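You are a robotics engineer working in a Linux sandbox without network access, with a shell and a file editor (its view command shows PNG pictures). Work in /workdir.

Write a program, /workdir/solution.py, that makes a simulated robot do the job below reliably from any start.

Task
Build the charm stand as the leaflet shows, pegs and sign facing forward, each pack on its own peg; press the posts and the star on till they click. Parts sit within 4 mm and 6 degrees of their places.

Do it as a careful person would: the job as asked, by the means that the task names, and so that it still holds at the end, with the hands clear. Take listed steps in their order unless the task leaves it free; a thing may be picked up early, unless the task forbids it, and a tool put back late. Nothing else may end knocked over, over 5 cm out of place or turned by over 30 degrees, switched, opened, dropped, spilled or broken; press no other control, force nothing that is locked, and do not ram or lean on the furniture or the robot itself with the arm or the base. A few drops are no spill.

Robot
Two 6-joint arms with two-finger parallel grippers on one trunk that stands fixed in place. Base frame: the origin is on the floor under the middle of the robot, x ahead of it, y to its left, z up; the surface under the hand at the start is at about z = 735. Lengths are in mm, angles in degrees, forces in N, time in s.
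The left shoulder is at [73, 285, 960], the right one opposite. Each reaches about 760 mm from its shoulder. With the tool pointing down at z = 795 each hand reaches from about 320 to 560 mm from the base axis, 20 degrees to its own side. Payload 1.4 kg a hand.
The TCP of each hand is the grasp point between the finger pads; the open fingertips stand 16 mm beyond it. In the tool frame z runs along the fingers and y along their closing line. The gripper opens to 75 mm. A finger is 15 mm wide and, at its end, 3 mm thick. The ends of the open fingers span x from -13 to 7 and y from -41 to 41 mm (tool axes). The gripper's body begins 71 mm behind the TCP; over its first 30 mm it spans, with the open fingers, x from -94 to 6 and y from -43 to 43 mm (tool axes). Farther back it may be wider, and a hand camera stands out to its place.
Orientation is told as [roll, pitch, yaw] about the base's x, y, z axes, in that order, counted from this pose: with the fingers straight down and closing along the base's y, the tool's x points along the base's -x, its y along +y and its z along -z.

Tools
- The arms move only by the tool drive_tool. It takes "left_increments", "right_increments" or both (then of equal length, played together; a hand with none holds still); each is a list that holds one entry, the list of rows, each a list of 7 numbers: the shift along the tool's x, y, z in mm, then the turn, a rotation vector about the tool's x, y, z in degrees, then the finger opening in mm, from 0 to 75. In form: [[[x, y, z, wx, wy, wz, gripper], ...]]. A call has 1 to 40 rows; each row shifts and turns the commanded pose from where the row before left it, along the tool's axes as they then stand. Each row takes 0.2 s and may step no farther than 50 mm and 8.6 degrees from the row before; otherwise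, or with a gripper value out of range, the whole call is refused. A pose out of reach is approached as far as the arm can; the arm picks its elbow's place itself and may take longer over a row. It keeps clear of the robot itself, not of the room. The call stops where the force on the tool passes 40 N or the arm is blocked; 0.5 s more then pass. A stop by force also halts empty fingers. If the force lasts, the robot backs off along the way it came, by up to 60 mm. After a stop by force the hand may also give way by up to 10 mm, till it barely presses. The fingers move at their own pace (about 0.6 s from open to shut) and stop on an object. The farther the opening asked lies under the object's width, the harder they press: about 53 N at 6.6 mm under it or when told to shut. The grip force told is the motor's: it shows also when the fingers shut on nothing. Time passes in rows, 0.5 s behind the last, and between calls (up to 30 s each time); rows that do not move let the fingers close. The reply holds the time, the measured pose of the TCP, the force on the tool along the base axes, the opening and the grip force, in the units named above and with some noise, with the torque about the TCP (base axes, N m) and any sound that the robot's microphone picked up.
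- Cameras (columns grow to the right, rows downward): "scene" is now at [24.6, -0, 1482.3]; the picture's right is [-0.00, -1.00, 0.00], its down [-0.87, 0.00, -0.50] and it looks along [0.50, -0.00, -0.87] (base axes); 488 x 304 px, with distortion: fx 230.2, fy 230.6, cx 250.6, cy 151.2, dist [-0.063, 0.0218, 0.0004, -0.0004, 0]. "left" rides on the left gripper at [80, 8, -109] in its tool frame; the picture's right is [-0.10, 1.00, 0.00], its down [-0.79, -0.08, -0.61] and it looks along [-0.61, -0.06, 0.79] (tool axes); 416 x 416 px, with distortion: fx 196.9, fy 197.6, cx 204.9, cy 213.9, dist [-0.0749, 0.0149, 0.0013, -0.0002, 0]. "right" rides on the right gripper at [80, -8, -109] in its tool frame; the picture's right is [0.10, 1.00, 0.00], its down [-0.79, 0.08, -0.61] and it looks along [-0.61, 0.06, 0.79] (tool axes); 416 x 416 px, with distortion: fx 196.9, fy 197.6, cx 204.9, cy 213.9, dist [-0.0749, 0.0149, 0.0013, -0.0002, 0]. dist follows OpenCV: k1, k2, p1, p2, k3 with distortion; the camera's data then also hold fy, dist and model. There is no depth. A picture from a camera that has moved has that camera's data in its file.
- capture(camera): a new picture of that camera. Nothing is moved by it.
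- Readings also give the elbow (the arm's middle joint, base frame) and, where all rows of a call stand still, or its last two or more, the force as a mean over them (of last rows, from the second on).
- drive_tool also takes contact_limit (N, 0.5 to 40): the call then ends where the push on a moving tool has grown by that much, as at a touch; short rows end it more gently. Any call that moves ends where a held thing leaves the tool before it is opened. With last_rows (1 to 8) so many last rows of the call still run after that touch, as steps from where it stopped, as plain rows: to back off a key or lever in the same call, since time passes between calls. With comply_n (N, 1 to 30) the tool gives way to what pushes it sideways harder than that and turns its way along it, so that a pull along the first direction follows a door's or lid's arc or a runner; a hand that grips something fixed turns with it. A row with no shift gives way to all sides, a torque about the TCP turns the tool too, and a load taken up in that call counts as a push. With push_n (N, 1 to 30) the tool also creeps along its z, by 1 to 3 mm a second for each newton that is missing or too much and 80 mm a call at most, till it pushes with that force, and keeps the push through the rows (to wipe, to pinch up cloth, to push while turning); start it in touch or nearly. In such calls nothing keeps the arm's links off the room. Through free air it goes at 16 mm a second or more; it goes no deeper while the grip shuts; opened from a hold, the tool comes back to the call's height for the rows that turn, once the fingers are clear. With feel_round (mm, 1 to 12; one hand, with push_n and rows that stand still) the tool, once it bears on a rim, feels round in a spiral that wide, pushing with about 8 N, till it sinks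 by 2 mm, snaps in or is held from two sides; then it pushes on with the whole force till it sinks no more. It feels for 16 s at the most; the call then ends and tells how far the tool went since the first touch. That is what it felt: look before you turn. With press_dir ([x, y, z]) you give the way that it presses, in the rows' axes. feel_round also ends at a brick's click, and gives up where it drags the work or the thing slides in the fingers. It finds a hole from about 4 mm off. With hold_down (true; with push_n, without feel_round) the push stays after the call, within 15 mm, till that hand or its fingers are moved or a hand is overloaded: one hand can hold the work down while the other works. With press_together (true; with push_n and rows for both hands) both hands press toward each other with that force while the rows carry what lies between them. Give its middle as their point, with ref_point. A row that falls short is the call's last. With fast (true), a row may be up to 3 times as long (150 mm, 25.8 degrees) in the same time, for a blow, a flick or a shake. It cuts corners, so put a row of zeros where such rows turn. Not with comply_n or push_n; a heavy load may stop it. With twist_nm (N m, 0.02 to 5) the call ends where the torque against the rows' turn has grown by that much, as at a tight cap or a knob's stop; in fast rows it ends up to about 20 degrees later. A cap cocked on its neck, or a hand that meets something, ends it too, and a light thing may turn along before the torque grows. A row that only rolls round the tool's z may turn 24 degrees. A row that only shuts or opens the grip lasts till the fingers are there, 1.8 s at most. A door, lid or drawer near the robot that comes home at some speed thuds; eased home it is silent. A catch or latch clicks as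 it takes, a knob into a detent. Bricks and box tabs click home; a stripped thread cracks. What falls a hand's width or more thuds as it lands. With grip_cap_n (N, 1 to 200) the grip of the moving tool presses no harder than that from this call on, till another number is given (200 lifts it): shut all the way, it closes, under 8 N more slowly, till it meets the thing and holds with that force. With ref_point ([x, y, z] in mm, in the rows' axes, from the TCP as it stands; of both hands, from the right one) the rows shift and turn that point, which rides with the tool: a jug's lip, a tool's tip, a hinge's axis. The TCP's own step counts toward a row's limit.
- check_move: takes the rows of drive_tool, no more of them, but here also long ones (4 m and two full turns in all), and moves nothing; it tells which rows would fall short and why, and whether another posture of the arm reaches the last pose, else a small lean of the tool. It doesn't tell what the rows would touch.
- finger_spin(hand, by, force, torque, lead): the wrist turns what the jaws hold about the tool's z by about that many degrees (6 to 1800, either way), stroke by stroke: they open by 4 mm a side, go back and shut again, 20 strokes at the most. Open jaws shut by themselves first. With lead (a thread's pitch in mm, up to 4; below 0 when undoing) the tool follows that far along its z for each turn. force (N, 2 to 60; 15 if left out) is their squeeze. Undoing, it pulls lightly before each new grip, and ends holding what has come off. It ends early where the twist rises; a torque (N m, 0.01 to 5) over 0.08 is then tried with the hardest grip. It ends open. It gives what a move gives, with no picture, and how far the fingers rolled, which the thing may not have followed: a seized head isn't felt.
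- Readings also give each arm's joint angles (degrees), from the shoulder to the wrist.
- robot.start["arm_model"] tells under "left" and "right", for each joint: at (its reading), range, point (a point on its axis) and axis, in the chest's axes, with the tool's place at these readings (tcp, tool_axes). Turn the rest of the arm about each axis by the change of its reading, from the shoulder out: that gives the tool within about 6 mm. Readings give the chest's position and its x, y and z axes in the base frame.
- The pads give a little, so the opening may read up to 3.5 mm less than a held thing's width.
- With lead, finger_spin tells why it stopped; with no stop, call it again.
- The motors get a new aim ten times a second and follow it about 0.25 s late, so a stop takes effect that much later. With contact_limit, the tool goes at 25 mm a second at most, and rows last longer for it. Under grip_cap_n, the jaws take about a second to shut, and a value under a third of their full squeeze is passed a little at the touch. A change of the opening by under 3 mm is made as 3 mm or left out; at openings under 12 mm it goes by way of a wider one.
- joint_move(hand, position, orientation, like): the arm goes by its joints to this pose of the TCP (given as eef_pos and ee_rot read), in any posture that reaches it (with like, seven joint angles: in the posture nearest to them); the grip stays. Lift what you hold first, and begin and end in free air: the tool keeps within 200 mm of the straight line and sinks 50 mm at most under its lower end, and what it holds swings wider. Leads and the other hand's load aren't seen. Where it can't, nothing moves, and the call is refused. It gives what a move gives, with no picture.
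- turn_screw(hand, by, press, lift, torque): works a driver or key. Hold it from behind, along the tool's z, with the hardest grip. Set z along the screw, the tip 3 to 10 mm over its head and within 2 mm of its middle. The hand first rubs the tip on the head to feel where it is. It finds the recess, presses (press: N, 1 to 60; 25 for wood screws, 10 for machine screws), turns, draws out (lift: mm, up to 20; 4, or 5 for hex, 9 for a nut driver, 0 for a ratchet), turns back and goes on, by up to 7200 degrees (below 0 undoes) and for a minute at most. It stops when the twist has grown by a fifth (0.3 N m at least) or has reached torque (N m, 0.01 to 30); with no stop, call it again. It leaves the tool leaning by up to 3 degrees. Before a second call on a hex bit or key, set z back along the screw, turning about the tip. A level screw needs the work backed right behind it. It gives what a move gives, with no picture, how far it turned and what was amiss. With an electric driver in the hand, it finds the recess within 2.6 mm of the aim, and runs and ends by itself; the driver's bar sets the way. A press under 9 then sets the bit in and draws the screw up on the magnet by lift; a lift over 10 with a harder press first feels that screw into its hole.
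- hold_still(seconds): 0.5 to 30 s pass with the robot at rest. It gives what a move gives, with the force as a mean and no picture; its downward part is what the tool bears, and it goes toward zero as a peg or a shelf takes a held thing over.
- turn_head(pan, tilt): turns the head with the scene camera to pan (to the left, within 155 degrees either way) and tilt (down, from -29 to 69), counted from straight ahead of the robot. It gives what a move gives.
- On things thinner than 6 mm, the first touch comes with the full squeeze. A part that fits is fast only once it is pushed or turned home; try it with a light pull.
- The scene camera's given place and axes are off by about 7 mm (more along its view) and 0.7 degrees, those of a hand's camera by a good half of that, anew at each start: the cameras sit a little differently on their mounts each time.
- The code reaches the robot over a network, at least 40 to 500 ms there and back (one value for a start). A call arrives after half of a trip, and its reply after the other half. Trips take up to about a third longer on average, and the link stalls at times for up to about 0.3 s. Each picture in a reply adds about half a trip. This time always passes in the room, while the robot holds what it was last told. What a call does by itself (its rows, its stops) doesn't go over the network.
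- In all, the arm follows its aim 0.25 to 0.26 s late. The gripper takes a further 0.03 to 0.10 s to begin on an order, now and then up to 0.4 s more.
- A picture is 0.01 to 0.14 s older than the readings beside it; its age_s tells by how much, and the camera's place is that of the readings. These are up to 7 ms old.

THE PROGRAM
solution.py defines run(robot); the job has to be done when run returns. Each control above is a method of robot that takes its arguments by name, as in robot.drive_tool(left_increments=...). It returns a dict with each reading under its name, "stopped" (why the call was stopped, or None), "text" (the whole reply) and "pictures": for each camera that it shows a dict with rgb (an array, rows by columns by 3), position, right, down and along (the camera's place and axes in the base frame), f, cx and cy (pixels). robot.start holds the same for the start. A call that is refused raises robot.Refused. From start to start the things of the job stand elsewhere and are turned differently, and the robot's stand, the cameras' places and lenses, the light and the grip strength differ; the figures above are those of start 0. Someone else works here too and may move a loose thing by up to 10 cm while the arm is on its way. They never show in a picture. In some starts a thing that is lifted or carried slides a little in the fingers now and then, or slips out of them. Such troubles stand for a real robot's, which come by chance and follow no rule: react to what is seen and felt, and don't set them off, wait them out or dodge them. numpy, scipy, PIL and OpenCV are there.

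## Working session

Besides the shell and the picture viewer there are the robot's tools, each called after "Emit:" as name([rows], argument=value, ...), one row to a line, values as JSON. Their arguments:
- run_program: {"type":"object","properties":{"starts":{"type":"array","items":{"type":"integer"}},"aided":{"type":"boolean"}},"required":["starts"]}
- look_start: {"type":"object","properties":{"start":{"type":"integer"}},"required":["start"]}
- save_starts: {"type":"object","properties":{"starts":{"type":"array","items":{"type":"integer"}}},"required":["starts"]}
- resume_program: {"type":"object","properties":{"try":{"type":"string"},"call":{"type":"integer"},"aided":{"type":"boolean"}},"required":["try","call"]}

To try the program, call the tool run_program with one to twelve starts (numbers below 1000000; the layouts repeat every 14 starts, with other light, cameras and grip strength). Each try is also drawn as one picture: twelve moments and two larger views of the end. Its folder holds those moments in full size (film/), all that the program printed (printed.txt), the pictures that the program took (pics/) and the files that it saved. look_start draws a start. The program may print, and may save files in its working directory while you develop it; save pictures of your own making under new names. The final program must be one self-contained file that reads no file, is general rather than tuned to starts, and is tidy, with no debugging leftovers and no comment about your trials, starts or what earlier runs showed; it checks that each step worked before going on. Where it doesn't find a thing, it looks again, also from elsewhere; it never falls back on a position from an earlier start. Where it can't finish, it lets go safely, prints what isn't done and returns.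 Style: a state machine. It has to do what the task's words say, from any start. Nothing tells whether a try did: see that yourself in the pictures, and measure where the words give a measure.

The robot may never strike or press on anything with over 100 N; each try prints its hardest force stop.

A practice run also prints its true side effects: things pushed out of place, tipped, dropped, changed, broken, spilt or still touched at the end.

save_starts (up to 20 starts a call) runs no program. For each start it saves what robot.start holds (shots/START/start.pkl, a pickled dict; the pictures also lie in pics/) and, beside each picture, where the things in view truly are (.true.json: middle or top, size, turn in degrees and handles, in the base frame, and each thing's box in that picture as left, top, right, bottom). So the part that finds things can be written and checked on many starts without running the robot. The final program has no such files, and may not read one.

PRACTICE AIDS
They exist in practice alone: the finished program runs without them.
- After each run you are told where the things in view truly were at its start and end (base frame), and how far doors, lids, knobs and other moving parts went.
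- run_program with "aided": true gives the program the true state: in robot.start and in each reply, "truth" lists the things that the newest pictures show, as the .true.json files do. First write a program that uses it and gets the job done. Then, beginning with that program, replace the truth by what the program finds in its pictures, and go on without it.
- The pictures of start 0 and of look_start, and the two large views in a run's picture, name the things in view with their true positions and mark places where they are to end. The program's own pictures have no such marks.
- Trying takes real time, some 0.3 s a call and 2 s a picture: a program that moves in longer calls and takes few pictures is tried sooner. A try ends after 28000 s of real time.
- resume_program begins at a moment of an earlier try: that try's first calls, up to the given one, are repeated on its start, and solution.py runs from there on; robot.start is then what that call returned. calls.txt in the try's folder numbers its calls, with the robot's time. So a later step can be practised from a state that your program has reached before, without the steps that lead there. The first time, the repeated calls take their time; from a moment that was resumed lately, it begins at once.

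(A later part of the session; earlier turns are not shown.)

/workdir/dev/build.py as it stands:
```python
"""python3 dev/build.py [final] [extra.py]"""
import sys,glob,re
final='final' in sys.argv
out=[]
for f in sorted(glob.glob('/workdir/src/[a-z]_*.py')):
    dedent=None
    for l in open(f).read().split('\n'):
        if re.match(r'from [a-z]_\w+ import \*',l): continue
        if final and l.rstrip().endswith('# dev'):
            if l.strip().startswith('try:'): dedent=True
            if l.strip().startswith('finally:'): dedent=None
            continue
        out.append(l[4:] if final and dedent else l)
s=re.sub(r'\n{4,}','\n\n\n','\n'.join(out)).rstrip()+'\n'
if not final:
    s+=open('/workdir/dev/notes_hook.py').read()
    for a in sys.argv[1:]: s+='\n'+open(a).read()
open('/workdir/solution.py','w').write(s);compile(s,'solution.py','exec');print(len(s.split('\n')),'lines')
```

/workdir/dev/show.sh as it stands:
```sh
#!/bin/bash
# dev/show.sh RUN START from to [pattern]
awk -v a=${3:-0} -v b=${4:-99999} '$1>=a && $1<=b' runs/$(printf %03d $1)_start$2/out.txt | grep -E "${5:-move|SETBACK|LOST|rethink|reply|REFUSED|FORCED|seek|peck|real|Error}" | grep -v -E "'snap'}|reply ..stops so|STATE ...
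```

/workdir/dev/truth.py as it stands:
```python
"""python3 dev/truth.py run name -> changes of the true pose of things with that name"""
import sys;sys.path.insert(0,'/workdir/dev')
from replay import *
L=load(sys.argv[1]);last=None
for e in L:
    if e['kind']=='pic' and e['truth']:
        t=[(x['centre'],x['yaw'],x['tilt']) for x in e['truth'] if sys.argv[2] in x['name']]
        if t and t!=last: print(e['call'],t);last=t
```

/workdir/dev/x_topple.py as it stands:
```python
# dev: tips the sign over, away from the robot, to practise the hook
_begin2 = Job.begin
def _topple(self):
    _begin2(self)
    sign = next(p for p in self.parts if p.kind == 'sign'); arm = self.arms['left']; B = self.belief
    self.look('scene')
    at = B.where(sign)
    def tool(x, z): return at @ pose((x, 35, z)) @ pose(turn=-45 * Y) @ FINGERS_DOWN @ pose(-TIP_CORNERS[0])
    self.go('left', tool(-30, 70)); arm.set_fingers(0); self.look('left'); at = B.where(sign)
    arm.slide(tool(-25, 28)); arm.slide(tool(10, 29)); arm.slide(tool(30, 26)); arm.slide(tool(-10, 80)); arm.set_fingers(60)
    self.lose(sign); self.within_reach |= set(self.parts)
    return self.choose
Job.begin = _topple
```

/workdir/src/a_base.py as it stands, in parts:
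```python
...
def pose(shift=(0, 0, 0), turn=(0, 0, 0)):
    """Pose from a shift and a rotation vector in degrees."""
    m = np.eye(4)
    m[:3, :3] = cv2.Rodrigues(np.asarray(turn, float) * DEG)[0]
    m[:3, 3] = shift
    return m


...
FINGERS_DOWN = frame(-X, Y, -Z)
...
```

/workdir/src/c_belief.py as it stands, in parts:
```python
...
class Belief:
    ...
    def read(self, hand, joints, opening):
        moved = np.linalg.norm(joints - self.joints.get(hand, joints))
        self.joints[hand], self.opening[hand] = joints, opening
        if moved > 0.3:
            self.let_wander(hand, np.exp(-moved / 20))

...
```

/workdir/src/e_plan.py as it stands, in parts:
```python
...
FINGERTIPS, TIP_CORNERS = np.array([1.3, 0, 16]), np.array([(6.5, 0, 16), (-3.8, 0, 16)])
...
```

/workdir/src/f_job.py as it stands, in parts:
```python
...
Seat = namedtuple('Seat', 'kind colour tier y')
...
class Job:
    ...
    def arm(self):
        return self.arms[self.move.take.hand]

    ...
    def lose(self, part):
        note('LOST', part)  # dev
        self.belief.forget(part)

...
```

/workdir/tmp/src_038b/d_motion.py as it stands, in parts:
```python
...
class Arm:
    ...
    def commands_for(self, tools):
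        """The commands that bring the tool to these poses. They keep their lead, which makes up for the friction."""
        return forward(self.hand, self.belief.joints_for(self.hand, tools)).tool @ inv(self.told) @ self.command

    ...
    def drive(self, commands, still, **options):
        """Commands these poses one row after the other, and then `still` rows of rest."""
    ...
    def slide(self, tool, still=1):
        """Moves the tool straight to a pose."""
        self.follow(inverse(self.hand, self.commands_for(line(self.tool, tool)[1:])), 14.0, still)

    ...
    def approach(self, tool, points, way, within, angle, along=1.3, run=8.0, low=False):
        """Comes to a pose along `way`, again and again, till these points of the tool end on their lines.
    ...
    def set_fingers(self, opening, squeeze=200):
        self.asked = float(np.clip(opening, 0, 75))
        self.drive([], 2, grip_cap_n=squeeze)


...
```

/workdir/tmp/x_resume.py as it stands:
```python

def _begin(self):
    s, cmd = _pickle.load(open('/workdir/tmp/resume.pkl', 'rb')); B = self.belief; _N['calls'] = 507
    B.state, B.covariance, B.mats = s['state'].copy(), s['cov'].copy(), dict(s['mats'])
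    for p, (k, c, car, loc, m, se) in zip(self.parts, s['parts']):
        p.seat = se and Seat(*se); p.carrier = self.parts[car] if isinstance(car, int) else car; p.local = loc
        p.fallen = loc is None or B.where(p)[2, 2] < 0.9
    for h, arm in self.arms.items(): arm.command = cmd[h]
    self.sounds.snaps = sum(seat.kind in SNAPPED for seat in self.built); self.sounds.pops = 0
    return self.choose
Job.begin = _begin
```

```bash
cd /workdir && W=190 dev/show.sh 40 159 0 9999 "move|SETB|LOST|closed|rethink|inspect" | head -30; python3 dev/truth.py 40:159 sign | head -20
```

```text
517 LOST sign
522 inspect sign ([687.4 199.5 758.7] [-0 -0 1]) 1.00 (0.97 0.82 1.00)
524 inspect sign ([687 199.7 758.4] [0 -0 1]) 2.00 (0.97 0.82 1.00) (0.95 0.80 1.00)
524 move purple pack pack1@0 <R w40 at[462 -53 882] p46 y0 c1.6> <R w40 at[462 -53 882] p44 y0 c1.7>
535 closed 39.30
552 move sign sign1@0 <L w5.4 at[679 201 788] p45 y-4 c3.3> <L w5.4 at[492 -52 966] p45 y0 c5.3>
561 closed 4.80
581 move star star1@0 <R w8 at[576 -197 766] p44 y72 c0.5> <R w8 at[499 -58 981] p45 y90 c3.4>
592 closed 7.50
508 [([644.0, 207.0, 757.0], -93.0, 0)]
518 [([692.0, 201.0, 757.0], -94.0, 0)]
564 [([546.0, 40.0, 968.0], -92.0, 2)]
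566 [([500.0, -50.0, 959.0], -91.0, 2)]
569 [([505.0, -50.0, 952.0], -90.0, 1)]
573 [([505.0, -50.0, 945.0], -90.0, 0)]
580 [([505.0, -50.0, 935.0], -90.0, 0)]
```

```bash
cd /workdir && python3 - <<'E'
s=open('dev/x_topple.py').read()
a=s.index("    arm.slide(tool(-25, 28))");b=s.index("    self.lose(sign)")
s=s[:a]+"""    def tool(x, z): return at @ pose((x, 0, z)) @ pose(turn=-50 * Y) @ FINGERS_DOWN @ pose(-TIP_CORNERS[0])
    arm.approach(tool(-40, 33), np.zeros(3), -Z, 2, 2)
    arm.drive(arm.commands_for(np.array([tool(45, 37)])), 2, fast=True); arm.slide(tool(-10, 80)); arm.set_fingers(60)
    for p in self.parts:
        if p.colour == 'purple': p.seat = Seat('pack', 'purple', 1, 0)
"""+s[b:]
open('dev/x_topple.py','w').write(s)
E
python3 dev/resume.py 38:159 507 /workdir/dev/x_topple.py
```

```text
2822 lines
/workdir/runs/038_start159
```

Emit:
resume_program(try="runs/038_start159", call=507, aided=true)

```text
start 159: the program ran to its end; ended at 1329 s after 195 calls; force stops 0; side effects: none; picture: runs/041_start159/film.png
truly, at the start (base frame, mm): peg rail middle [366.0, 259.0, 742.0], turned -119.0 degrees; red bear pack middle [488.0, -265.0, 768.0], turned -110.0 degrees; yellow bear pack middle [336.0, -195.0, 768.0], turned -75.0 degrees; blue bear pack middle [570.0, -293.0, 768.0], turned -118.0 degrees; peg rail middle [546.0, 230.0, 742.0], turned -93.0 degrees; pink heart pack middle [374.0, -336.0, 768.0], turned -129.0 degrees; purple heart pack middle [530.0, -379.0, 768.0], turned -86.0 degrees; green heart pack middle [443.0, -392.0, 768.0], turned -84.0 degrees; header sign middle [644.0, 207.0, 757.0], turned -93.0 degrees; square post middle [710.0, -192.0, 782.0], turned -102.0 degrees; square post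 middle [621.0, -282.0, 782.0], turned -52.0 degrees; square post middle [731.0, -277.0, 782.0], turned -99.0 degrees; square post middle [577.0, -401.0, 782.0], turned -63.0 degrees; star topper middle [583.0, -190.0, 754.0], turned -108.0 degrees; stand foot middle [483.0, -50.0, 751.0], turned -90.0 degrees; paint middle [318.0, -849.0, 762.0], turned -90.0 degrees
truly, at the end (base frame, mm): peg rail middle [484.0, -51.0, 826.0], turned -90.0 degrees; red bear pack middle [474.0, 15.0, 802.0], turned -90.0 degrees; yellow bear pack middle [474.0, -51.0, 802.0], turned -90.0 degrees; blue bear pack middle [475.0, -117.0, 802.0], turned -90.0 degrees; peg rail middle [485.0, -50.0, 906.0], turned -90.0 degrees; pink heart pack middle [474.0, 16.0, 882.0], turned -90.0 degrees; purple heart pack middle [474.0, -50.0, 882.0], turned -90.0 degrees; green heart pack middle [473.0, -116.0, 882.0], turned -90.0 degrees; header sign middle [505.0, -50.0, 935.0], turned -90.0 degrees; square post middle [505.0, 62.0, 880.0], turned 0.0 degrees; square post middle [505.0, -162.0, 800.0], turned 0.0 degrees; square post middle [505.0, -162.0, 880.0], turned 0.0 degrees; square post middle [505.0, 62.0, 800.0], turned -90.0 degrees; star topper middle [505.0, -50.0, 969.0], turned -90.0 degrees; paint middle [318.0, -849.0, 762.0], turned -90.0 degrees
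The stand is built.
```

```bash
cd /workdir && W=190 dev/show.sh 41 159 0 9999 "move|SETB|LOST|closed|rethink|inspect" | head -40; python3 dev/truth.py 41:159 sign | head -20
```

```text
517 LOST sign
522 inspect sign ([659.3 203.5 745.1] [1 0 -0]) 1.00 (0.98 0.79 1.00)
524 inspect sign ([660.4 204.3 744.3] [-1 -0 -0]) 2.00 (0.98 0.77 1.00) (0.96 0.79 1.00)
524 move sign None <L w55 at[686 203 758] p50 y-3 c4.0> <L w55 at[606 203 761] p50 y-3 c1.7>
532 closed 55.10
534 LOST sign
542 inspect sign ([582.9 204.2 744.8] [1 0 -0]) 1.00 (0.97 0.83 1.00)
544 inspect sign ([583 204.8 744.5] [1 0 -0]) 2.00 (0.97 0.83 1.00) (0.92 0.89 1.00)
544 move sign None <L w41.3666 at[576 184 755] p23 y-67 c3.6> <L w41.3666 at[496 184 758] p23 y-67 c3.6>
551 closed 35.50
553 LOST sign
561 inspect sign ([497.2 202.4 744.1] [-1 -0 -0]) 0.98 (0.94 0.83 0.98)
563 inspect sign ([496.7 202.7 744.7] [-1 -0 0]) 1.98 (0.95 0.83 0.98) (0.94 0.89 1.00)
563 move sign None <L w36 at[483 224 756] p0 y-66 c1.0> <L w36 at[455 213 756] p0 y0 c1.0>
570 closed 35.50
583 move sign sign1@0 <L w5.4 at[481 247 754] p-37 y90 c3.1> <L w5.4 at[491 -53 965] p52 y0 c5.5>
592 closed 4.80
639 move star star1@0 <R w8 at[576 -197 766] p44 y72 c0.5> <R w8 at[500 -59 980] p44 y90 c3.4>
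648 closed 7.50
508 [([644.0, 207.0, 757.0], -93.0, 0)]
518 [([665.0, 206.0, 745.0], -93.0, 90)]
538 [([589.0, 206.0, 745.0], -94.0, 90)]
557 [([503.0, 204.0, 745.0], -67.0, 90)]
573 [([483.0, 216.0, 772.0], -1.0, 90)]
582 [([488.0, 218.0, 745.0], 0.0, 90)]
595 [([464.0, -19.0, 1053.0], -91.0, 1)]
597 [([501.0, -50.0, 964.0], -90.0, 1)]
601 [([505.0, -51.0, 952.0], -90.0, 0)]
615 [([506.0, -50.0, 950.0], -90.0, 1)]
616 [([507.0, -51.0, 950.0], -90.0, 1)]
625 [([505.0, -50.0, 952.0], -90.0, 1)]
626 [([505.0, -51.0, 952.0], -90.0, 1)]
630 [([505.0, -50.0, 944.0], -90.0, 1)]
638 [([505.0, -50.0, 935.0], -90.0, 0)]
```

```bash
cd /workdir; cp -r src tmp/src_041; python3 dev/build.py final; python3 dev/lint.py; sed -n 1,275p solution.py
```

```text
2681 lines
once ['__getitem__', '__str__']
undefined {'contextlib', 'trouble'}
unused clearings {'index'}
unused tugs {'index'}
2681 lines; long: Counter()
[]
"""Builds the charm stand: posts, rails, packs, sign and star, in the leaflet's order.

A Kalman filter holds the errors of the arms and cameras and the pose of every part. It is fed by
fitting the parts' edges to each picture. Grips and paths are planned against that belief, and a
state machine takes each part through pick, seat and check.

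Lengths are in mm and angles in degrees; a twist is a shift and a rotation vector in radians.
A part's frame has its origin under its middle, x to its back, y to the robot's left and z up.
"""
import contextlib
import itertools
from collections import Counter, namedtuple

import cv2
import numpy as np
from scipy.linalg import block_diag
from scipy.spatial import ConvexHull
from scipy.spatial.transform import Rotation

TABLE = 735.0
DEG = np.pi / 180
X, Y, Z = np.eye(3)


# ---------------------------------------------------------------- geometry

def pose(shift=(0, 0, 0), turn=(0, 0, 0)):
    """Pose from a shift and a rotation vector in degrees."""
    m = np.eye(4)
    m[:3, :3] = cv2.Rodrigues(np.asarray(turn, float) * DEG)[0]
    m[:3, 3] = shift
    return m


def frame(x, y, z, origin=(0, 0, 0)):
    m = np.eye(4)
    m[:3] = np.array([x, y, z, origin], float).T
    return m


def inv(m):
    return np.linalg.inv(m)


def place(m, points):
    """Points under one pose or a stack of poses."""
    points = np.asarray(points, float)
    shift = m[..., :3, 3] if points.ndim == 1 else m[..., None, :3, 3]
    return points @ np.swapaxes(m[..., :3, :3], -1, -2) + shift


def unit(v):
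    return v / np.maximum(np.linalg.norm(v, axis=-1, keepdims=True), 1e-9)


def twisted(m, twist):
    return m @ pose(twist[:3], twist[3:] / DEG)


def twist_between(a, b):
    d = inv(a) @ b
    return np.r_[d[:3, 3], Rotation.from_matrix(d[:3, :3]).as_rotvec()]


def apart(a, b):
    """Distance and angle between two poses."""
    twist = twist_between(a, b)
    return np.linalg.norm(twist[:3]), np.linalg.norm(twist[3:]) / DEG


def line(a, b, step=10.0):
    """Poses on the straight way from a to b, both included."""
    twist = twist_between(a, b)
    count = int(max(np.linalg.norm(twist[:3]), 150 * np.linalg.norm(twist[3:])) / step) + 2
    return np.array([twisted(a, twist * t) for t in np.linspace(0, 1, count)])


def adjoint(m):
    r = m[:3, :3]
    return np.block([[r, np.cross(m[:3, 3], r.T).T], [np.zeros((3, 3)), r]])


def spread(shift, turn):
    """Covariance of a twist from its standard deviations in mm and degrees."""
    return np.diag(np.r_[np.ones(3) * shift, np.ones(3) * turn * DEG] ** 2)


def yaw_of(m):
    return np.arctan2(m[1, 0] - m[0, 1], m[0, 0] + m[1, 1]) / DEG


def turns_about(axis, angles):
    return Rotation.from_rotvec(np.outer(angles, axis) * DEG).as_matrix()


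# ---------------------------------------------------------------- arm kinematics

SIDES = {'left': 1, 'right': -1}
JOINT_LOW = np.array([-148, -88, 14, -88, 2, -118.0])
JOINT_HIGH = np.array([173, 118, 175, 88, 178, 118.0])
JOINT_ZERO = np.array([0, 0, 90, 0, 90, 0.0])
LINK_MASSES = [(1.24, (80, 0, 1092)), (0.85, (200, 0, 1278)), (0.46, (385, 0, 1290)),
               (0.35, (410, 0, 1288)), (0.65, (485, 0, 1280))]
FINGERS_DOWN = frame(-X, Y, -Z)

Posture = namedtuple('Posture', 'tool points axes weight')


def other_hand(hand):
    return 'right' if hand == 'left' else 'left'


def refined(waypoints):
    """The same way through the joints' space, in steps of two degrees at the most."""
    return np.vstack([waypoints[:1]] + [np.linspace(a, b, int(abs(b - a).max() / 2) + 2)[1:]
                                        for a, b in zip(waypoints, waypoints[1:])])


def forward(hand, joints):
    """Tool pose, joint axes and gravity torques (N m) for rows of joint angles."""
    side = SIDES[hand]
    joints = np.atleast_2d(joints)
    across = 300 * side * Y
    pivots = np.array([(60, 0, 919), (80, 0, 960), (80, 0, 1224), (325, 0, 1284), (399, 0, 1284),
                       (434, 0, 1284)]) + across
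    link = np.tile(np.eye(4), (len(joints), 1, 1))
    points, axes, links = [], [], []
    for pivot, axis, angles in zip(pivots, (-side * Z, Y, Y, Y, side * Z, -side * X), (joints - JOINT_ZERO).T):
        points.append(place(link, pivot))
        axes.append(link[:, :3, :3] @ axis)
        step = np.tile(np.eye(4), (len(joints), 1, 1))
        step[:, :3, :3] = turns_about(axis, angles)
        step[:, :3, 3] = pivot - step[:, :3, :3] @ pivot
        link = link @ step
        links.append(link)
    points, axes = np.stack(points, 1), np.stack(axes, 1)
    weight = np.zeros((len(joints), 6))
    for i, (mass, centre) in enumerate(LINK_MASSES, 2):
        lever = place(links[i - 1], centre + across)[:, None] - points[:, :i]
        weight[:, :i] += (np.cross(lever, -9.81e-3 * mass * Z) * axes[:, :i]).sum(2)
    return Posture(link @ frame(-Z, Y, X, np.array([565.3, 0, 1240]) + across), points, axes, weight)


def inverse(hand, tools):
    """Joint angles for a stack of tool poses; the elbow is straight where a pose is out of reach."""
    side = SIDES[hand]
    tools = np.reshape(tools, (-1, 4, 4))
    x, z = tools[:, :3, 0], tools[:, :3, 2]
    wrist = tools[:, :3, 3] - 166.3 * z - 44 * x - (60, 300 * side, 960)
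    azimuth = np.arctan2(wrist[:, 1], wrist[:, 0])
    out = np.c_[np.cos(azimuth), np.sin(azimuth), 0 * azimuth]
    left = np.cross(Z, out)
    swing = np.arcsin(np.clip((z * left).sum(1), -1, 1))
    pitch = np.arctan2(-z[:, 2], (z * out).sum(1))
    under = -out * np.sin(pitch)[:, None] - Z * np.cos(pitch)[:, None]
    roll = np.arctan2((x * np.cross(z, under)).sum(1), (x * under).sum(1))
    ahead = np.hypot(wrist[:, 0], wrist[:, 1]) - 20 - 74 * np.cos(pitch)
    above = wrist[:, 2] + 74 * np.sin(pitch)
    upper, fore = 264.0, np.hypot(245, 60)
    bend = np.arccos(np.clip((ahead ** 2 + above ** 2 - upper ** 2 - fore ** 2) / (2 * upper * fore), -1, 1))
    shoulder = np.arctan2(ahead, above) - np.arctan2(fore * np.sin(bend), upper + fore * np.cos(bend))
    elbow = bend + np.arctan2(60, 245)
    flex = (pitch - shoulder - elbow + 1.5 * np.pi) % (2 * np.pi) - np.pi
    return np.c_[-side * azimuth, shoulder, elbow, flex, np.pi / 2 + side * swing, -side * roll] / DEG


def joint_room(joints):
    """Degrees left to the nearest joint limit; a nearly straight elbow counts as one."""
    room = np.minimum(joints - JOINT_LOW, JOINT_HIGH - joints)
    bent = joints[..., 2] - JOINT_LOW[2]
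    room[..., 2] = np.minimum.reduce([room[..., 2], (bent - 8) / 2, bent - 16])
    return room.min(-1)


# ---------------------------------------------------------------- bodies

FRONT = frame(-Y, Z, -X)
MOST_PLANES = 14


def rectangle(a, b, x=0.0, y=0.0):
    return np.array([(-a, -b), (a, -b), (a, b), (-a, b)]) / 2 + (x, y)


def circle(radius, count=12):
    angles = np.arange(count) * 2 * np.pi / count
    return np.c_[np.cos(angles), np.sin(angles)] * radius * 1.017


def at_height(outline, z):
    return np.c_[outline, np.full(len(outline), z)]


class Body:
    """Convex pieces, with the edges and the spots of colour that a camera can find on them."""

    def __init__(self):
        self.pieces, self.corners, self.rims, self.edges, self.spots = [], [], [], [], []

    def edge(self, a, b, normal, other_normal, rounded=False):
        self.edges.append(np.r_[a, b, normal, other_normal, rounded])

    def loft(self, low, high):
        """A convex piece between two outlines with as many corners each."""
        corners = np.r_[low, high]
        planes = np.unique(ConvexHull(corners).equations.round(4), axis=0)
        self.pieces.append(np.resize(planes, (MOST_PLANES, 4)))
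        self.corners.append(corners)
        for a, b in zip(np.r_[low, high, low], np.r_[np.roll(low, 1, 0), np.roll(high, 1, 0), high]):
            self.rims.append(np.linspace(a, b, int(np.linalg.norm(b - a) / 6) + 2))
        return self

    def block(self, outline, low, high, where=np.eye(4)):
        return self.loft(place(where, at_height(outline, low)), place(where, at_height(outline, high)))

    def prism(self, outline, low, high, where=np.eye(4), rounded=False, based=True, cuts=None):
        """A piece whose edges show; `based` tells whether those round its base do, and `cuts` are its convex parts."""
        outline = np.array(outline, float)
        sides = np.roll(outline, -1, 0) - outline
        normals = unit(at_height(sides[:, ::-1] * (1, -1), 0)) @ where[:3, :3].T
        bottom, top = place(where, at_height(outline, low)), place(where, at_height(outline, high))
        for i, normal in enumerate(normals):
            j = (i + 1) % len(outline)
            if based:
                self.edge(bottom[i], bottom[j], normal, -where[:3, 2])
            self.edge(top[i], top[j], normal, where[:3, 2])
            self.edge(bottom[i], top[i], normal, normals[i - 1], rounded)
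        for corners in cuts or [range(len(outline))]:
            self.block(outline[list(corners)], low, high, where)
        return self

    def outline(self, outline, where):
        """The border of a label or a hole in a face."""
        corners = place(where, at_height(outline, 0))
        for a, b in zip(corners, np.roll(corners, 1, 0)):
            self.edge(a, b, where[:3, 2], where[:3, 2])
        return self

    def colour(self, xs, ys, zs):
        """A grid of points inside the body that show its colour from any side."""
        self.spots += list(itertools.product(xs, ys, zs))
        return self

    def done(self):
        self.pieces, self.edges, self.spots = np.array(self.pieces), np.array(self.edges), np.array(self.spots, float)
        self.rims = np.unique(np.vstack(self.rims).round(2), axis=0)
        self.centre = (self.rims.min(0) + self.rims.max(0)) / 2
        points = np.random.default_rng(0).uniform(self.rims.min(0), self.rims.max(0), (400, 3))
        self.filling = points[self.distance(points) < 0][:50]
        self.radius = np.linalg.norm(self.rims - self.centre, axis=1).max()
        return self

    def resting(self, turn):
        """The pose in which it lies on a level top when turned over like that."""
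        return pose(-place(pose(turn=turn), self.rims)[:, 2].min() * Z, turn)

    def distance(self, points):
        """How far points in the body's frame lie outside it (at least)."""
        return (np.tensordot(points, self.pieces[..., :3], (-1, -1)) + self.pieces[..., 3]).max(-1).min(-1)


def joined(members):
    """One body from bodies and their poses; the first gives the spots."""
    whole = Body()
    for body, at in members:
        whole.pieces += list(body.pieces @ inv(at))
        whole.corners += [place(at, corners) for corners in body.corners]
        whole.rims.append(place(at, body.rims))
        a, b, normal, other_normal, rounded = np.split(body.edges, [3, 6, 9, 12], 1)
        turn = at[:3, :3].T
        whole.edges += list(np.c_[place(at, a), place(at, b), normal @ turn, other_normal @ turn, rounded])
    whole.spots = list(place(members[0][1], members[0][0].spots))
    return whole.done()
```

```bash
cd /workdir && grep -n -i -E "note|dev\b|debug|truth|open\(|pickle|trial|start [0-9]|run [0-9]|earlier|layout" solution.py | head -20; awk 'length>120' solution.py | wc -l; tail -25 solution.py; python3 -m pyflakes solution.py 2>&1 | head
```

```text
0
                part.seat = None
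        return self.finish if len(self.built) == len(SEATS) else self.choose

    def finish(self):
        self.move = None
        for hand in SIDES:
            self.park(hand)

    def undone(self):
        seats = [seat for seat in SEATS if seat not in self.built or not self.sits(self.built[seat], seat)]
        return [describe(seat) for seat in seats] + ['the click of a post or the star'] * self.unclicked()

    def run(self):
        state = self.begin
        while state and self.setbacks < MOST_SETBACKS + 12:
            try:
                state = state()
            except Exception as trouble:  # whatever went wrong, the hand has to back out and end empty
                print(f'Setback in {state.__name__}: {trouble}.')
                state = self.recover
        print(f'Not done: {", ".join(self.undone())}.' if self.undone() else 'The stand is built.')


def run(robot):
    Job(robot).run()
python3.13: No module named pyflakes
```

Emit:
run_program(starts=[164,165,166,167,168,169,170,171,172,173,174,175])

```text
start 164: the program ran to its end; ended at 1149 s after 637 calls; force stops 0; side effects: none; picture: runs/042_start164/film.png
truly, at the start (base frame, mm): peg rail middle [327.0, 189.0, 742.0], turned -90.0 degrees; red bear pack middle [438.0, -353.0, 768.0], turned -82.0 degrees; yellow bear pack middle [275.0, -198.0, 768.0], turned -55.0 degrees; blue bear pack middle [459.0, -474.0, 768.0], turned -83.0 degrees; peg rail middle [483.0, 201.0, 742.0], turned -87.0 degrees; pink heart pack middle [330.0, -403.0, 768.0], turned -80.0 degrees; purple heart pack middle [378.0, -332.0, 768.0], turned -76.0 degrees; green heart pack middle [322.0, -488.0, 768.0], turned -64.0 degrees; header sign middle [598.0, 110.0, 757.0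], turned -94.0 degrees; square post middle [542.0, -295.0, 782.0], turned -84.0 degrees; square post middle [523.0, -252.0, 782.0], turned -114.0 degrees; square post middle [536.0, -434.0, 782.0], turned -94.0 degrees; square post middle [627.0, -465.0, 782.0], turned -120.0 degrees; star topper middle [548.0, -116.0, 754.0], turned -92.0 degrees; stand foot middle [433.0, -100.0, 751.0], turned -90.0 degrees; paint middle [268.0, -899.0, 762.0], turned -90.0 degrees
truly, at the end (base frame, mm): peg rail middle [434.0, -100.0, 826.0], turned -90.0 degrees; red bear pack middle [424.0, -34.0, 802.0], turned -90.0 degrees; yellow bear pack middle [423.0, -100.0, 802.0], turned -90.0 degrees; blue bear pack middle [423.0, -166.0, 802.0], turned -90.0 degrees; peg rail middle [434.0, -100.0, 906.0], turned -90.0 degrees; pink heart pack middle [423.0, -35.0, 882.0], turned -89.0 degrees; purple heart pack middle [424.0, -101.0, 882.0], turned -89.0 degrees; green heart pack middle [426.0, -166.0, 882.0], turned -90.0 degrees; header sign middle [455.0, -100.0, 935.0], turned -90.0 degrees; square post middle [455.0, -212.0, 800.0], turned -91.0 degrees; square post middle [455.0, 12.0, 880.0], turned -180.0 degrees; square post middle [455.0, 12.0, 800.0], turned 90.0 degrees; square post middle [455.0, -212.0, 880.0], turned 0.0 degrees; star topper middle [455.0, -100.0, 969.0], turned -91.0 degrees
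The stand is built.

start 165: the program ran to its end; ended at 986 s after 579 calls; force stops 0; side effects: none; picture: runs/042_start165/film.png
truly, at the start (base frame, mm): peg rail middle [292.0, 172.0, 742.0], turned -121.0 degrees; red bear pack middle [558.0, -319.0, 768.0], turned -71.0 degrees; yellow bear pack middle [327.0, -241.0, 768.0], turned -64.0 degrees; blue bear pack middle [445.0, -503.0, 768.0], turned -128.0 degrees; peg rail middle [483.0, 248.0, 742.0], turned -104.0 degrees; pink heart pack middle [271.0, -263.0, 768.0], turned -76.0 degrees; purple heart pack middle [597.0, -293.0, 768.0], turned -91.0 degrees; green heart pack middle [274.0, -360.0, 768.0], turned -63.0 degrees; header sign middle [578.0, 135.0, 757.0], turned -88.0 degrees; square post middle [520.0, -181.0, 782.0], turned -67.0 degrees; square post middle [574.0, -375.0, 782.0], turned -124.0 degrees; square post middle [536.0, -435.0, 782.0], turned -95.0 degrees; square post middle [569.0, -532.0, 782.0], turned -55.0 degrees; star topper middle [527.0, -119.0, 754.0], turned -105.0 degrees; stand foot middle [433.0, -100.0, 751.0], turned -90.0 degrees
truly, at the end (base frame, mm): peg rail middle [434.0, -101.0, 826.0], turned -90.0 degrees; red bear pack middle [426.0, -35.0, 802.0], turned -90.0 degrees; yellow bear pack middle [425.0, -101.0, 802.0], turned -90.0 degrees; blue bear pack middle [425.0, -167.0, 802.0], turned -90.0 degrees; peg rail middle [434.0, -101.0, 906.0], turned -90.0 degrees; pink heart pack middle [426.0, -35.0, 882.0], turned -90.0 degrees; purple heart pack middle [424.0, -101.0, 882.0], turned -90.0 degrees; green heart pack middle [425.0, -167.0, 882.0], turned -90.0 degrees; header sign middle [455.0, -100.0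, 935.0], turned -90.0 degrees; square post middle [455.0, 12.0, 800.0], turned 90.0 degrees; square post middle [455.0, 12.0, 880.0], turned -180.0 degrees; square post middle [455.0, -212.0, 800.0], turned 0.0 degrees; square post middle [455.0, -212.0, 880.0], turned 90.0 degrees; star topper middle [455.0, -100.0, 969.0], turned -90.0 degrees
The stand is built.

start 166: the program ran to its end; ended at 1091 s after 591 calls; force stops 0; side effects: none; picture: runs/042_start166/film.png
truly, at the start (base frame, mm): peg rail middle [397.0, 228.0, 742.0], turned -85.0 degrees; red bear pack middle [455.0, -310.0, 768.0], turned -69.0 degrees; yellow bear pack middle [333.0, -213.0, 768.0], turned -55.0 degrees; blue bear pack middle [502.0, -479.0, 768.0], turned -102.0 degrees; peg rail middle [526.0, 213.0, 742.0], turned -89.0 degrees; pink heart pack middle [311.0, -352.0, 768.0], turned -58.0 degrees; purple heart pack middle [469.0, -412.0, 768.0], turned -83.0 degrees; green heart pack middle [299.0, -480.0, 768.0], turned -74.0 degrees; header sign middle [654.0, 190.0, 757.0], turned -60.0 degrees; square post middle [541.0, -244.0, 782.0], turned -98.0 degrees; square post middle [552.0, -291.0, 782.0], turned -112.0 degrees; square post middle [550.0, -403.0, 782.0], turned -120.0 degrees; square post middle [621.0, -462.0, 782.0], turned -95.0 degrees; star topper middle [557.0, -85.0, 754.0], turned -104.0 degrees; stand foot middle [433.0, -100.0, 751.0], turned -90.0 degrees
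truly, at the end (base frame, mm): peg rail middle [435.0, -100.0, 826.0], turned -90.0 degrees; red bear pack middle [423.0, -34.0, 802.0], turned -90.0 degrees; yellow bear pack middle [424.0, -100.0, 802.0], turned -90.0 degrees; blue bear pack middle [425.0, -166.0, 802.0], turned -90.0 degrees; peg rail middle [435.0, -100.0, 906.0], turned -90.0 degrees; pink heart pack middle [424.0, -34.0, 882.0], turned -89.0 degrees; purple heart pack middle [424.0, -100.0, 882.0], turned -90.0 degrees; green heart pack middle [424.0, -166.0, 882.0], turned -90.0 degrees; header sign middle [455.0, -100.0, 935.0], turned -90.0 degrees; square post middle [455.0, -212.0, 880.0], turned 0.0 degrees; square post middle [455.0, 12.0, 880.0], turned -90.0 degrees; square post middle [455.0, 12.0, 800.0], turned 1.0 degrees; square post middle [455.0, -212.0, 800.0], turned 0.0 degrees; star topper middle [455.0, -100.0, 969.0], turned -90.0 degrees
The stand is built.

start 167: the program ran to its end; ended at 1007 s after 625 calls; force stops 0; side effects: none; picture: runs/042_start167/film.png
truly, at the start (base frame, mm): peg rail middle [347.0, 201.0, 742.0], turned -91.0 degrees; red bear pack middle [556.0, -168.0, 768.0], turned -100.0 degrees; yellow bear pack middle [381.0, -221.0, 768.0], turned -61.0 degrees; blue bear pack middle [404.0, -355.0, 768.0], turned -65.0 degrees; peg rail middle [495.0, 312.0, 742.0], turned -91.0 degrees; pink heart pack middle [450.0, -284.0, 768.0], turned -55.0 degrees; purple heart pack middle [453.0, -175.0, 768.0], turned -86.0 degrees; green heart pack middle [351.0, -349.0, 768.0], turned -57.0 degrees; header sign middle [657.0, 323.0, 757.0], turned -79.0 degrees; square post middle [666.0, -168.0, 782.0], turned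 -76.0 degrees; square post middle [489.0, -225.0, 782.0], turned -97.0 degrees; square post middle [698.0, -265.0, 782.0], turned -54.0 degrees; square post middle [567.0, -271.0, 782.0], turned -113.0 degrees; star topper middle [679.0, -78.0, 754.0], turned -76.0 degrees; stand foot middle [483.0, 0.0, 751.0], turned -90.0 degrees
truly, at the end (base frame, mm): peg rail middle [484.0, 0.0, 826.0], turned -90.0 degrees; red bear pack middle [473.0, 66.0, 802.0], turned -90.0 degrees; yellow bear pack middle [475.0, 0.0, 802.0], turned -90.0 degrees; blue bear pack middle [473.0, -66.0, 802.0], turned -90.0 degrees; peg rail middle [484.0, 0.0, 906.0], turned -90.0 degrees; pink heart pack middle [473.0, 66.0, 882.0], turned -90.0 degrees; purple heart pack middle [474.0, 0.0, 882.0], turned -90.0 degrees; green heart pack middle [474.0, -66.0, 882.0], turned -90.0 degrees; header sign middle [505.0, 0.0, 935.0], turned -90.0 degrees; square post middle [505.0, 112.0, 800.0], turned 0.0 degrees; square post middle [504.0, -112.0, 800.0], turned -1.0 degrees; square post middle [504.0, -112.0, 880.0], turned 0.0 degrees; square post middle [505.0, 112.0, 880.0], turned -91.0 degrees; star topper middle [505.0, 0.0, 969.0], turned -90.0 degrees; paint middle [318.0, -799.0, 762.0], turned -90.0 degrees
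The stand is built.

start 168: the program ran to its end; ended at 1337 s after 620 calls; force stops 0; side effects: none; picture: runs/042_start168/film.png
truly, at the start (base frame, mm): peg rail middle [325.0, 214.0, 742.0], turned -68.0 degrees; red bear pack middle [459.0, -271.0, 768.0], turned -91.0 degrees; yellow bear pack middle [305.0, -247.0, 768.0], turned -98.0 degrees; blue bear pack middle [512.0, -401.0, 768.0], turned -89.0 degrees; peg rail middle [497.0, 219.0, 742.0], turned -83.0 degrees; pink heart pack middle [346.0, -306.0, 768.0], turned -122.0 degrees; purple heart pack middle [409.0, -320.0, 768.0], turned -82.0 degrees; green heart pack middle [283.0, -403.0, 768.0], turned -86.0 degrees; header sign middle [626.0, 154.0, 757.0], turned -99.0 degrees; square post middle [616.0, -239.0, 782.0], turned -112.0 degrees; square post middle [550.0, -290.0, 782.0], turned -54.0 degrees; square post middle [683.0, -296.0, 782.0], turned -125.0 degrees; square post middle [592.0, -505.0, 782.0], turned -97.0 degrees; star topper middle [552.0, -218.0, 754.0], turned -63.0 degrees; stand foot middle [433.0, -100.0, 751.0], turned -90.0 degrees; paint middle [268.0, -899.0, 762.0], turned -90.0 degrees
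truly, at the end (base frame, mm): peg rail middle [434.0, -100.0, 826.0], turned -90.0 degrees; red bear pack middle [425.0, -34.0, 802.0], turned -90.0 degrees; yellow bear pack middle [425.0, -100.0, 802.0], turned -90.0 degrees; blue bear pack middle [427.0, -166.0, 802.0], turned -90.0 degrees; peg rail middle [434.0, -100.0, 906.0], turned -90.0 degrees; pink heart pack middle [424.0, -34.0, 882.0], turned -90.0 degrees; purple heart pack middle [424.0, -100.0, 882.0], turned -90.0 degrees; green heart pack middle [423.0, -166.0, 882.0], turned -89.0 degrees; header sign middle [455.0, -100.0, 935.0], turned -90.0 degrees; square post middle [455.0, -212.0, 800.0], turned -1.0 degrees; square post middle [455.0, 12.0, 800.0], turned 0.0 degrees; square post middle [455.0, -212.0, 880.0], turned -2.0 degrees; square post middle [455.0, 12.0, 880.0], turned -1.0 degrees; star topper middle [455.0, -100.0, 969.0], turned -90.0 degrees
The stand is built.

start 169: the program ran to its end; ended at 982 s after 544 calls; force stops 0; side effects: none; picture: runs/042_start169/film.png
truly, at the start (base frame, mm): peg rail middle [298.0, 200.0, 742.0], turned -69.0 degrees; red bear pack middle [477.0, -322.0, 768.0], turned -108.0 degrees; yellow bear pack middle [279.0, -225.0, 768.0], turned -86.0 degrees; blue bear pack middle [564.0, -437.0, 768.0], turned -73.0 degrees; peg rail middle [518.0, 190.0, 742.0], turned -90.0 degrees; pink heart pack middle [302.0, -309.0, 768.0], turned -85.0 degrees; purple heart pack middle [418.0, -377.0, 768.0], turned -85.0 degrees; green heart pack middle [385.0, -507.0, 768.0], turned -103.0 degrees; header sign middle [585.0, 72.0, 757.0], turned -88.0 degrees; square post middle [579.0, -284.0, 782.0], turned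 -107.0 degrees; square post middle [514.0, -253.0, 782.0], turned -82.0 degrees; square post middle [611.0, -435.0, 782.0], turned -105.0 degrees; square post middle [598.0, -385.0, 782.0], turned -72.0 degrees; star topper middle [589.0, -233.0, 754.0], turned -76.0 degrees; stand foot middle [433.0, -100.0, 751.0], turned -90.0 degrees
truly, at the end (base frame, mm): peg rail middle [434.0, -100.0, 826.0], turned -90.0 degrees; red bear pack middle [425.0, -34.0, 802.0], turned -90.0 degrees; yellow bear pack middle [426.0, -100.0, 802.0], turned -90.0 degrees; blue bear pack middle [425.0, -166.0, 802.0], turned -90.0 degrees; peg rail middle [434.0, -100.0, 906.0], turned -90.0 degrees; pink heart pack middle [424.0, -34.0, 882.0], turned -89.0 degrees; purple heart pack middle [424.0, -100.0, 882.0], turned -90.0 degrees; green heart pack middle [424.0, -166.0, 882.0], turned -91.0 degrees; header sign middle [455.0, -100.0, 935.0], turned -90.0 degrees; square post middle [455.0, 12.0, 880.0], turned -91.0 degrees; square post middle [455.0, 12.0, 800.0], turned 89.0 degrees; square post middle [455.0, -212.0, 880.0], turned -1.0 degrees; square post middle [455.0, -212.0, 800.0], turned 90.0 degrees; star topper middle [455.0, -100.0, 969.0], turned -90.0 degrees
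The stand is built.

start 170: the program ran to its end; ended at 1341 s after 759 calls; force stops 0; side effects: none; picture: runs/042_start170/film.png
truly, at the start (base frame, mm): peg rail middle [352.0, 306.0, 742.0], turned -106.0 degrees; red bear pack middle [496.0, -172.0, 768.0], turned -92.0 degrees; yellow bear pack middle [319.0, -210.0, 768.0], turned -96.0 degrees; blue bear pack middle [578.0, -352.0, 768.0], turned -125.0 degrees; peg rail middle [498.0, 295.0, 742.0], turned -93.0 degrees; pink heart pack middle [460.0, -192.0, 768.0], turned -92.0 degrees; purple heart pack middle [353.0, -316.0, 768.0], turned -103.0 degrees; green heart pack middle [500.0, -246.0, 768.0], turned -87.0 degrees; header sign middle [577.0, 267.0, 757.0], turned -84.0 degrees; square post middle [509.0, -109.0, 782.0], turned -90.0 degrees; square post middle [440.0, -308.0, 782.0], turned -86.0 degrees; square post middle [551.0, -278.0, 782.0], turned -84.0 degrees; square post middle [618.0, -271.0, 782.0], turned -80.0 degrees; star topper middle [547.0, -156.0, 754.0], turned -115.0 degrees; stand foot middle [433.0, 0.0, 751.0], turned -90.0 degrees
truly, at the end (base frame, mm): peg rail middle [435.0, 0.0, 906.0], turned -90.0 degrees; red bear pack middle [424.0, 66.0, 802.0], turned -90.0 degrees; yellow bear pack middle [424.0, 0.0, 802.0], turned -90.0 degrees; blue bear pack middle [424.0, -66.0, 802.0], turned -90.0 degrees; peg rail middle [434.0, 0.0, 826.0], turned -90.0 degrees; pink heart pack middle [426.0, 66.0, 882.0], turned -90.0 degrees; purple heart pack middle [425.0, 0.0, 882.0], turned -90.0 degrees; green heart pack middle [426.0, -66.0, 882.0], turned -90.0 degrees; header sign middle [455.0, 0.0, 935.0], turned -90.0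 degrees; square post middle [455.0, 112.0, 800.0], turned 0.0 degrees; square post middle [455.0, -112.0, 800.0], turned 90.0 degrees; square post middle [455.0, -112.0, 880.0], turned 0.0 degrees; square post middle [455.0, 112.0, 880.0], turned 0.0 degrees; star topper middle [455.0, 0.0, 969.0], turned -90.0 degrees; paint middle [268.0, -799.0, 762.0], turned -90.0 degrees
Setback in carry: the right arm was stopped: stopped in row 6 (right hand): the held thing left the tool; the commanded pose is now the measured one.
The stand is built.

start 171: the program ran to its end; ended at 1212 s after 687 calls; force stops 0; side effects: none; picture: runs/042_start171/film.png
truly, at the start (base frame, mm): peg rail middle [300.0, 262.0, 742.0], turned -103.0 degrees; red bear pack middle [605.0, -186.0, 768.0], turned -84.0 degrees; yellow bear pack middle [308.0, -210.0, 768.0], turned -82.0 degrees; blue bear pack middle [535.0, -348.0, 768.0], turned -79.0 degrees; peg rail middle [449.0, 282.0, 742.0], turned -98.0 degrees; pink heart pack middle [337.0, -289.0, 768.0], turned -118.0 degrees; purple heart pack middle [446.0, -304.0, 768.0], turned -89.0 degrees; green heart pack middle [396.0, -332.0, 768.0], turned -86.0 degrees; header sign middle [605.0, 211.0, 757.0], turned -84.0 degrees; square post middle [534.0, -196.0, 782.0], turned -93.0 degrees; square post middle [576.0, -274.0, 782.0], turned -101.0 degrees; square post middle [578.0, -330.0, 782.0], turned -108.0 degrees; square post middle [572.0, -404.0, 782.0], turned -92.0 degrees; star topper middle [595.0, -5.0, 754.0], turned -66.0 degrees; stand foot middle [433.0, 0.0, 751.0], turned -90.0 degrees
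truly, at the end (base frame, mm): peg rail middle [434.0, 1.0, 826.0], turned -90.0 degrees; red bear pack middle [424.0, 67.0, 802.0], turned -90.0 degrees; yellow bear pack middle [424.0, 1.0, 802.0], turned -90.0 degrees; blue bear pack middle [424.0, -65.0, 802.0], turned -90.0 degrees; peg rail middle [435.0, 0.0, 906.0], turned -90.0 degrees; pink heart pack middle [424.0, 66.0, 882.0], turned -90.0 degrees; purple heart pack middle [423.0, 0.0, 882.0], turned -89.0 degrees; green heart pack middle [424.0, -66.0, 882.0], turned -91.0 degrees; header sign middle [455.0, 0.0, 935.0], turned -90.0 degrees; square post middle [455.0, -112.0, 880.0], turned 1.0 degrees; square post middle [455.0, 112.0, 800.0], turned 1.0 degrees; square post middle [455.0, 112.0, 880.0], turned -90.0 degrees; square post middle [455.0, -112.0, 800.0], turned 0.0 degrees; star topper middle [455.0, 0.0, 969.0], turned -91.0 degrees; paint middle [268.0, -799.0, 762.0], turned -90.0 degrees
The stand is built.

start 172: the program ran to its end; ended at 1189 s after 661 calls; force stops 0; side effects: none; picture: runs/042_start172/film.png
truly, at the start (base frame, mm): peg rail middle [397.0, 342.0, 742.0], turned -96.0 degrees; red bear pack middle [582.0, -201.0, 768.0], turned -92.0 degrees; yellow bear pack middle [474.0, -176.0, 768.0], turned -93.0 degrees; blue bear pack middle [544.0, -383.0, 768.0], turned -87.0 degrees; peg rail middle [507.0, 328.0, 742.0], turned -96.0 degrees; pink heart pack middle [282.0, -240.0, 768.0], turned -105.0 degrees; purple heart pack middle [384.0, -199.0, 768.0], turned -71.0 degrees; green heart pack middle [335.0, -311.0, 768.0], turned -52.0 degrees; header sign middle [595.0, 239.0, 757.0], turned -93.0 degrees; square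 post middle [607.0, -154.0, 782.0], turned -90.0 degrees; square post middle [540.0, -191.0, 782.0], turned -84.0 degrees; square post middle [438.0, -298.0, 782.0], turned -125.0 degrees; square post middle [563.0, -288.0, 782.0], turned -98.0 degrees; star topper middle [580.0, -4.0, 754.0], turned -115.0 degrees; stand foot middle [433.0, 0.0, 751.0], turned -90.0 degrees
truly, at the end (base frame, mm): peg rail middle [434.0, 0.0, 906.0], turned -90.0 degrees; red bear pack middle [423.0, 66.0, 802.0], turned -90.0 degrees; yellow bear pack middle [424.0, 0.0, 802.0], turned -90.0 degrees; blue bear pack middle [424.0, -66.0, 802.0], turned -90.0 degrees; peg rail middle [434.0, 0.0, 826.0], turned -90.0 degrees; pink heart pack middle [424.0, 66.0, 882.0], turned -90.0 degrees; purple heart pack middle [424.0, 0.0, 882.0], turned -90.0 degrees; green heart pack middle [424.0, -66.0, 882.0], turned -90.0 degrees; header sign middle [455.0, 0.0, 935.0], turned -90.0 degrees; square post middle [455.0, -112.0, 880.0], turned 0.0 degrees; square post middle [455.0, 112.0, 880.0], turned -91.0 degrees; square post middle [455.0, 112.0, 800.0], turned 0.0 degrees; square post middle [455.0, -112.0, 800.0], turned 0.0 degrees; star topper middle [455.0, 0.0, 969.0], turned -91.0 degrees; paint middle [268.0, -799.0, 762.0], turned -90.0 degrees
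Setback in let_go: the left arm was stopped: a pose was out of its reach.
The stand is built.

start 173: the program ran to its end; ended at 1012 s after 630 calls; force stops 0; side effects: none; picture: runs/042_start173/film.png
truly, at the start (base frame, mm): peg rail middle [366.0, 259.0, 742.0], turned -119.0 degrees; red bear pack middle [488.0, -265.0, 768.0], turned -110.0 degrees; yellow bear pack middle [336.0, -195.0, 768.0], turned -74.0 degrees; blue bear pack middle [570.0, -293.0, 768.0], turned -118.0 degrees; peg rail middle [546.0, 231.0, 742.0], turned -93.0 degrees; pink heart pack middle [374.0, -336.0, 768.0], turned -129.0 degrees; purple heart pack middle [531.0, -379.0, 768.0], turned -86.0 degrees; green heart pack middle [443.0, -392.0, 768.0], turned -84.0 degrees; header sign middle [644.0, 207.0, 757.0], turned -93.0 degrees; square post middle [710.0, -192.0, 782.0], turned -102.0 degrees; square post middle [621.0, -282.0, 782.0], turned -52.0 degrees; square post middle [731.0, -276.0, 782.0], turned -99.0 degrees; square post middle [577.0, -400.0, 782.0], turned -63.0 degrees; star topper middle [583.0, -189.0, 754.0], turned -108.0 degrees; stand foot middle [483.0, -50.0, 751.0], turned -90.0 degrees
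truly, at the end (base frame, mm): peg rail middle [485.0, -49.0, 826.0], turned -90.0 degrees; red bear pack middle [474.0, 17.0, 802.0], turned -90.0 degrees; yellow bear pack middle [473.0, -49.0, 802.0], turned -90.0 degrees; blue bear pack middle [476.0, -115.0, 802.0], turned -90.0 degrees; peg rail middle [485.0, -50.0, 906.0], turned -90.0 degrees; pink heart pack middle [475.0, 16.0, 882.0], turned -90.0 degrees; purple heart pack middle [474.0, -50.0, 882.0], turned -90.0 degrees; green heart pack middle [474.0, -116.0, 882.0], turned -89.0 degrees; header sign middle [505.0, -49.0, 935.0], turned -90.0 degrees; square post middle [505.0, 62.0, 880.0], turned 0.0 degrees; square post middle [505.0, -162.0, 800.0], turned 0.0 degrees; square post middle [505.0, -162.0, 880.0], turned -1.0 degrees; square post middle [505.0, 62.0, 800.0], turned -90.0 degrees; star topper middle [505.0, -49.0, 969.0], turned -90.0 degrees; paint middle [318.0, -849.0, 762.0], turned -90.0 degrees
The stand is built.

start 174: the program ran to its end; ended at 1212 s after 705 calls; force stops 0; side effects: none; picture: runs/042_start174/film.png
truly, at the start (base frame, mm): peg rail middle [286.0, 187.0, 742.0], turned -79.0 degrees; red bear pack middle [554.0, -218.0, 768.0], turned -77.0 degrees; yellow bear pack middle [519.0, -138.0, 768.0], turned -93.0 degrees; blue bear pack middle [477.0, -408.0, 768.0], turned -51.0 degrees; peg rail middle [399.0, 323.0, 742.0], turned -91.0 degrees; pink heart pack middle [414.0, -243.0, 768.0], turned -100.0 degrees; purple heart pack middle [354.0, -214.0, 768.0], turned -89.0 degrees; green heart pack middle [536.0, -316.0, 768.0], turned -120.0 degrees; header sign middle [593.0, 216.0, 757.0], turned -85.0 degrees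; square post middle [671.0, -57.0, 782.0], turned -54.0 degrees; square post middle [619.0, -237.0, 782.0], turned -60.0 degrees; square post middle [679.0, -227.0, 782.0], turned -61.0 degrees; square post middle [651.0, -305.0, 782.0], turned -70.0 degrees; star topper middle [605.0, -64.0, 754.0], turned -98.0 degrees; stand foot middle [433.0, 0.0, 751.0], turned -90.0 degrees
truly, at the end (base frame, mm): peg rail middle [434.0, -1.0, 826.0], turned -90.0 degrees; red bear pack middle [424.0, 65.0, 802.0], turned -90.0 degrees; yellow bear pack middle [424.0, -1.0, 802.0], turned -90.0 degrees; blue bear pack middle [424.0, -67.0, 802.0], turned -90.0 degrees; peg rail middle [434.0, -1.0, 906.0], turned -90.0 degrees; pink heart pack middle [424.0, 65.0, 882.0], turned -89.0 degrees; purple heart pack middle [424.0, -1.0, 882.0], turned -90.0 degrees; green heart pack middle [425.0, -67.0, 882.0], turned 90.0 degrees; header sign middle [455.0, 0.0, 935.0], turned -90.0 degrees; square post middle [455.0, 112.0, 880.0], turned -91.0 degrees; square post middle [455.0, -112.0, 800.0], turned 0.0 degrees; square post middle [455.0, -112.0, 880.0], turned 0.0 degrees; square post middle [455.0, 112.0, 800.0], turned 0.0 degrees; star topper middle [455.0, 0.0, 969.0], turned -89.0 degrees; paint middle [268.0, -799.0, 762.0], turned -90.0 degrees; tray middle [403.0, -834.0, 749.0], turned -90.0 degrees
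Setback in carry: the right arm was stopped: stopped in row 7 (right hand): the held thing left the tool; the commanded pose is now the measured one.
Setback in carry: the right arm was stopped: stopped in row 8 (right hand): the held thing left the tool; the commanded pose is now the measured one.
Setback in fit_on: something on the stand has come loose.
The stand is built.

start 175: the program ran to its end; ended at 1168 s after 686 calls; force stops 0; side effects: none; picture: runs/042_start175/film.png
truly, at the start (base frame, mm): peg rail middle [418.0, 388.0, 742.0], turned -119.0 degrees; red bear pack middle [553.0, -122.0, 768.0], turned -94.0 degrees; yellow bear pack middle [490.0, -139.0, 768.0], turned -106.0 degrees; blue bear pack middle [492.0, -317.0, 768.0], turned -86.0 degrees; peg rail middle [556.0, 366.0, 742.0], turned -90.0 degrees; pink heart pack middle [401.0, -237.0, 768.0], turned -50.0 degrees; purple heart pack middle [508.0, -212.0, 768.0], turned -85.0 degrees; green heart pack middle [563.0, -203.0, 768.0], turned -61.0 degrees; header sign middle [673.0, 298.0, 757.0], turned -114.0 degrees; square post middle [624.0, -106.0, 782.0], turned -80.0 degrees; square post middle [562.0, -63.0, 782.0], turned -96.0 degrees; square post middle [621.0, -278.0, 782.0], turned -97.0 degrees; star topper middle [608.0, 64.0, 754.0], turned -65.0 degrees; stand foot middle [483.0, 50.0, 751.0], turned -90.0 degrees
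truly, at the end (base frame, mm): peg rail middle [484.0, 49.0, 906.0], turned -90.0 degrees; red bear pack middle [475.0, 116.0, 802.0], turned -90.0 degrees; yellow bear pack middle [474.0, 50.0, 802.0], turned -90.0 degrees; blue bear pack middle [473.0, -16.0, 802.0], turned -90.0 degrees; peg rail middle [484.0, 50.0, 826.0], turned -90.0 degrees; pink heart pack middle [472.0, 115.0, 882.0], turned -90.0 degrees; purple heart pack middle [473.0, 49.0, 882.0], turned -89.0 degrees; green heart pack middle [474.0, -17.0, 882.0], turned -91.0 degrees; header sign middle [505.0, 49.0, 935.0], turned -90.0 degrees; square post middle [505.0, -62.0, 880.0], turned 0.0 degrees; square post middle [505.0, 162.0, 800.0], turned 180.0 degrees; square post middle [505.0, 162.0, 880.0], turned -89.0 degrees; square post middle [505.0, -62.0, 800.0], turned 1.0 degrees; star topper middle [505.0, 49.0, 969.0], turned -89.0 degrees; paint middle [318.0, -749.0, 762.0], turned -90.0 degrees; dauber middle [318.0, -829.0, 763.0], turned -90.0 degrees
The stand is built.
```

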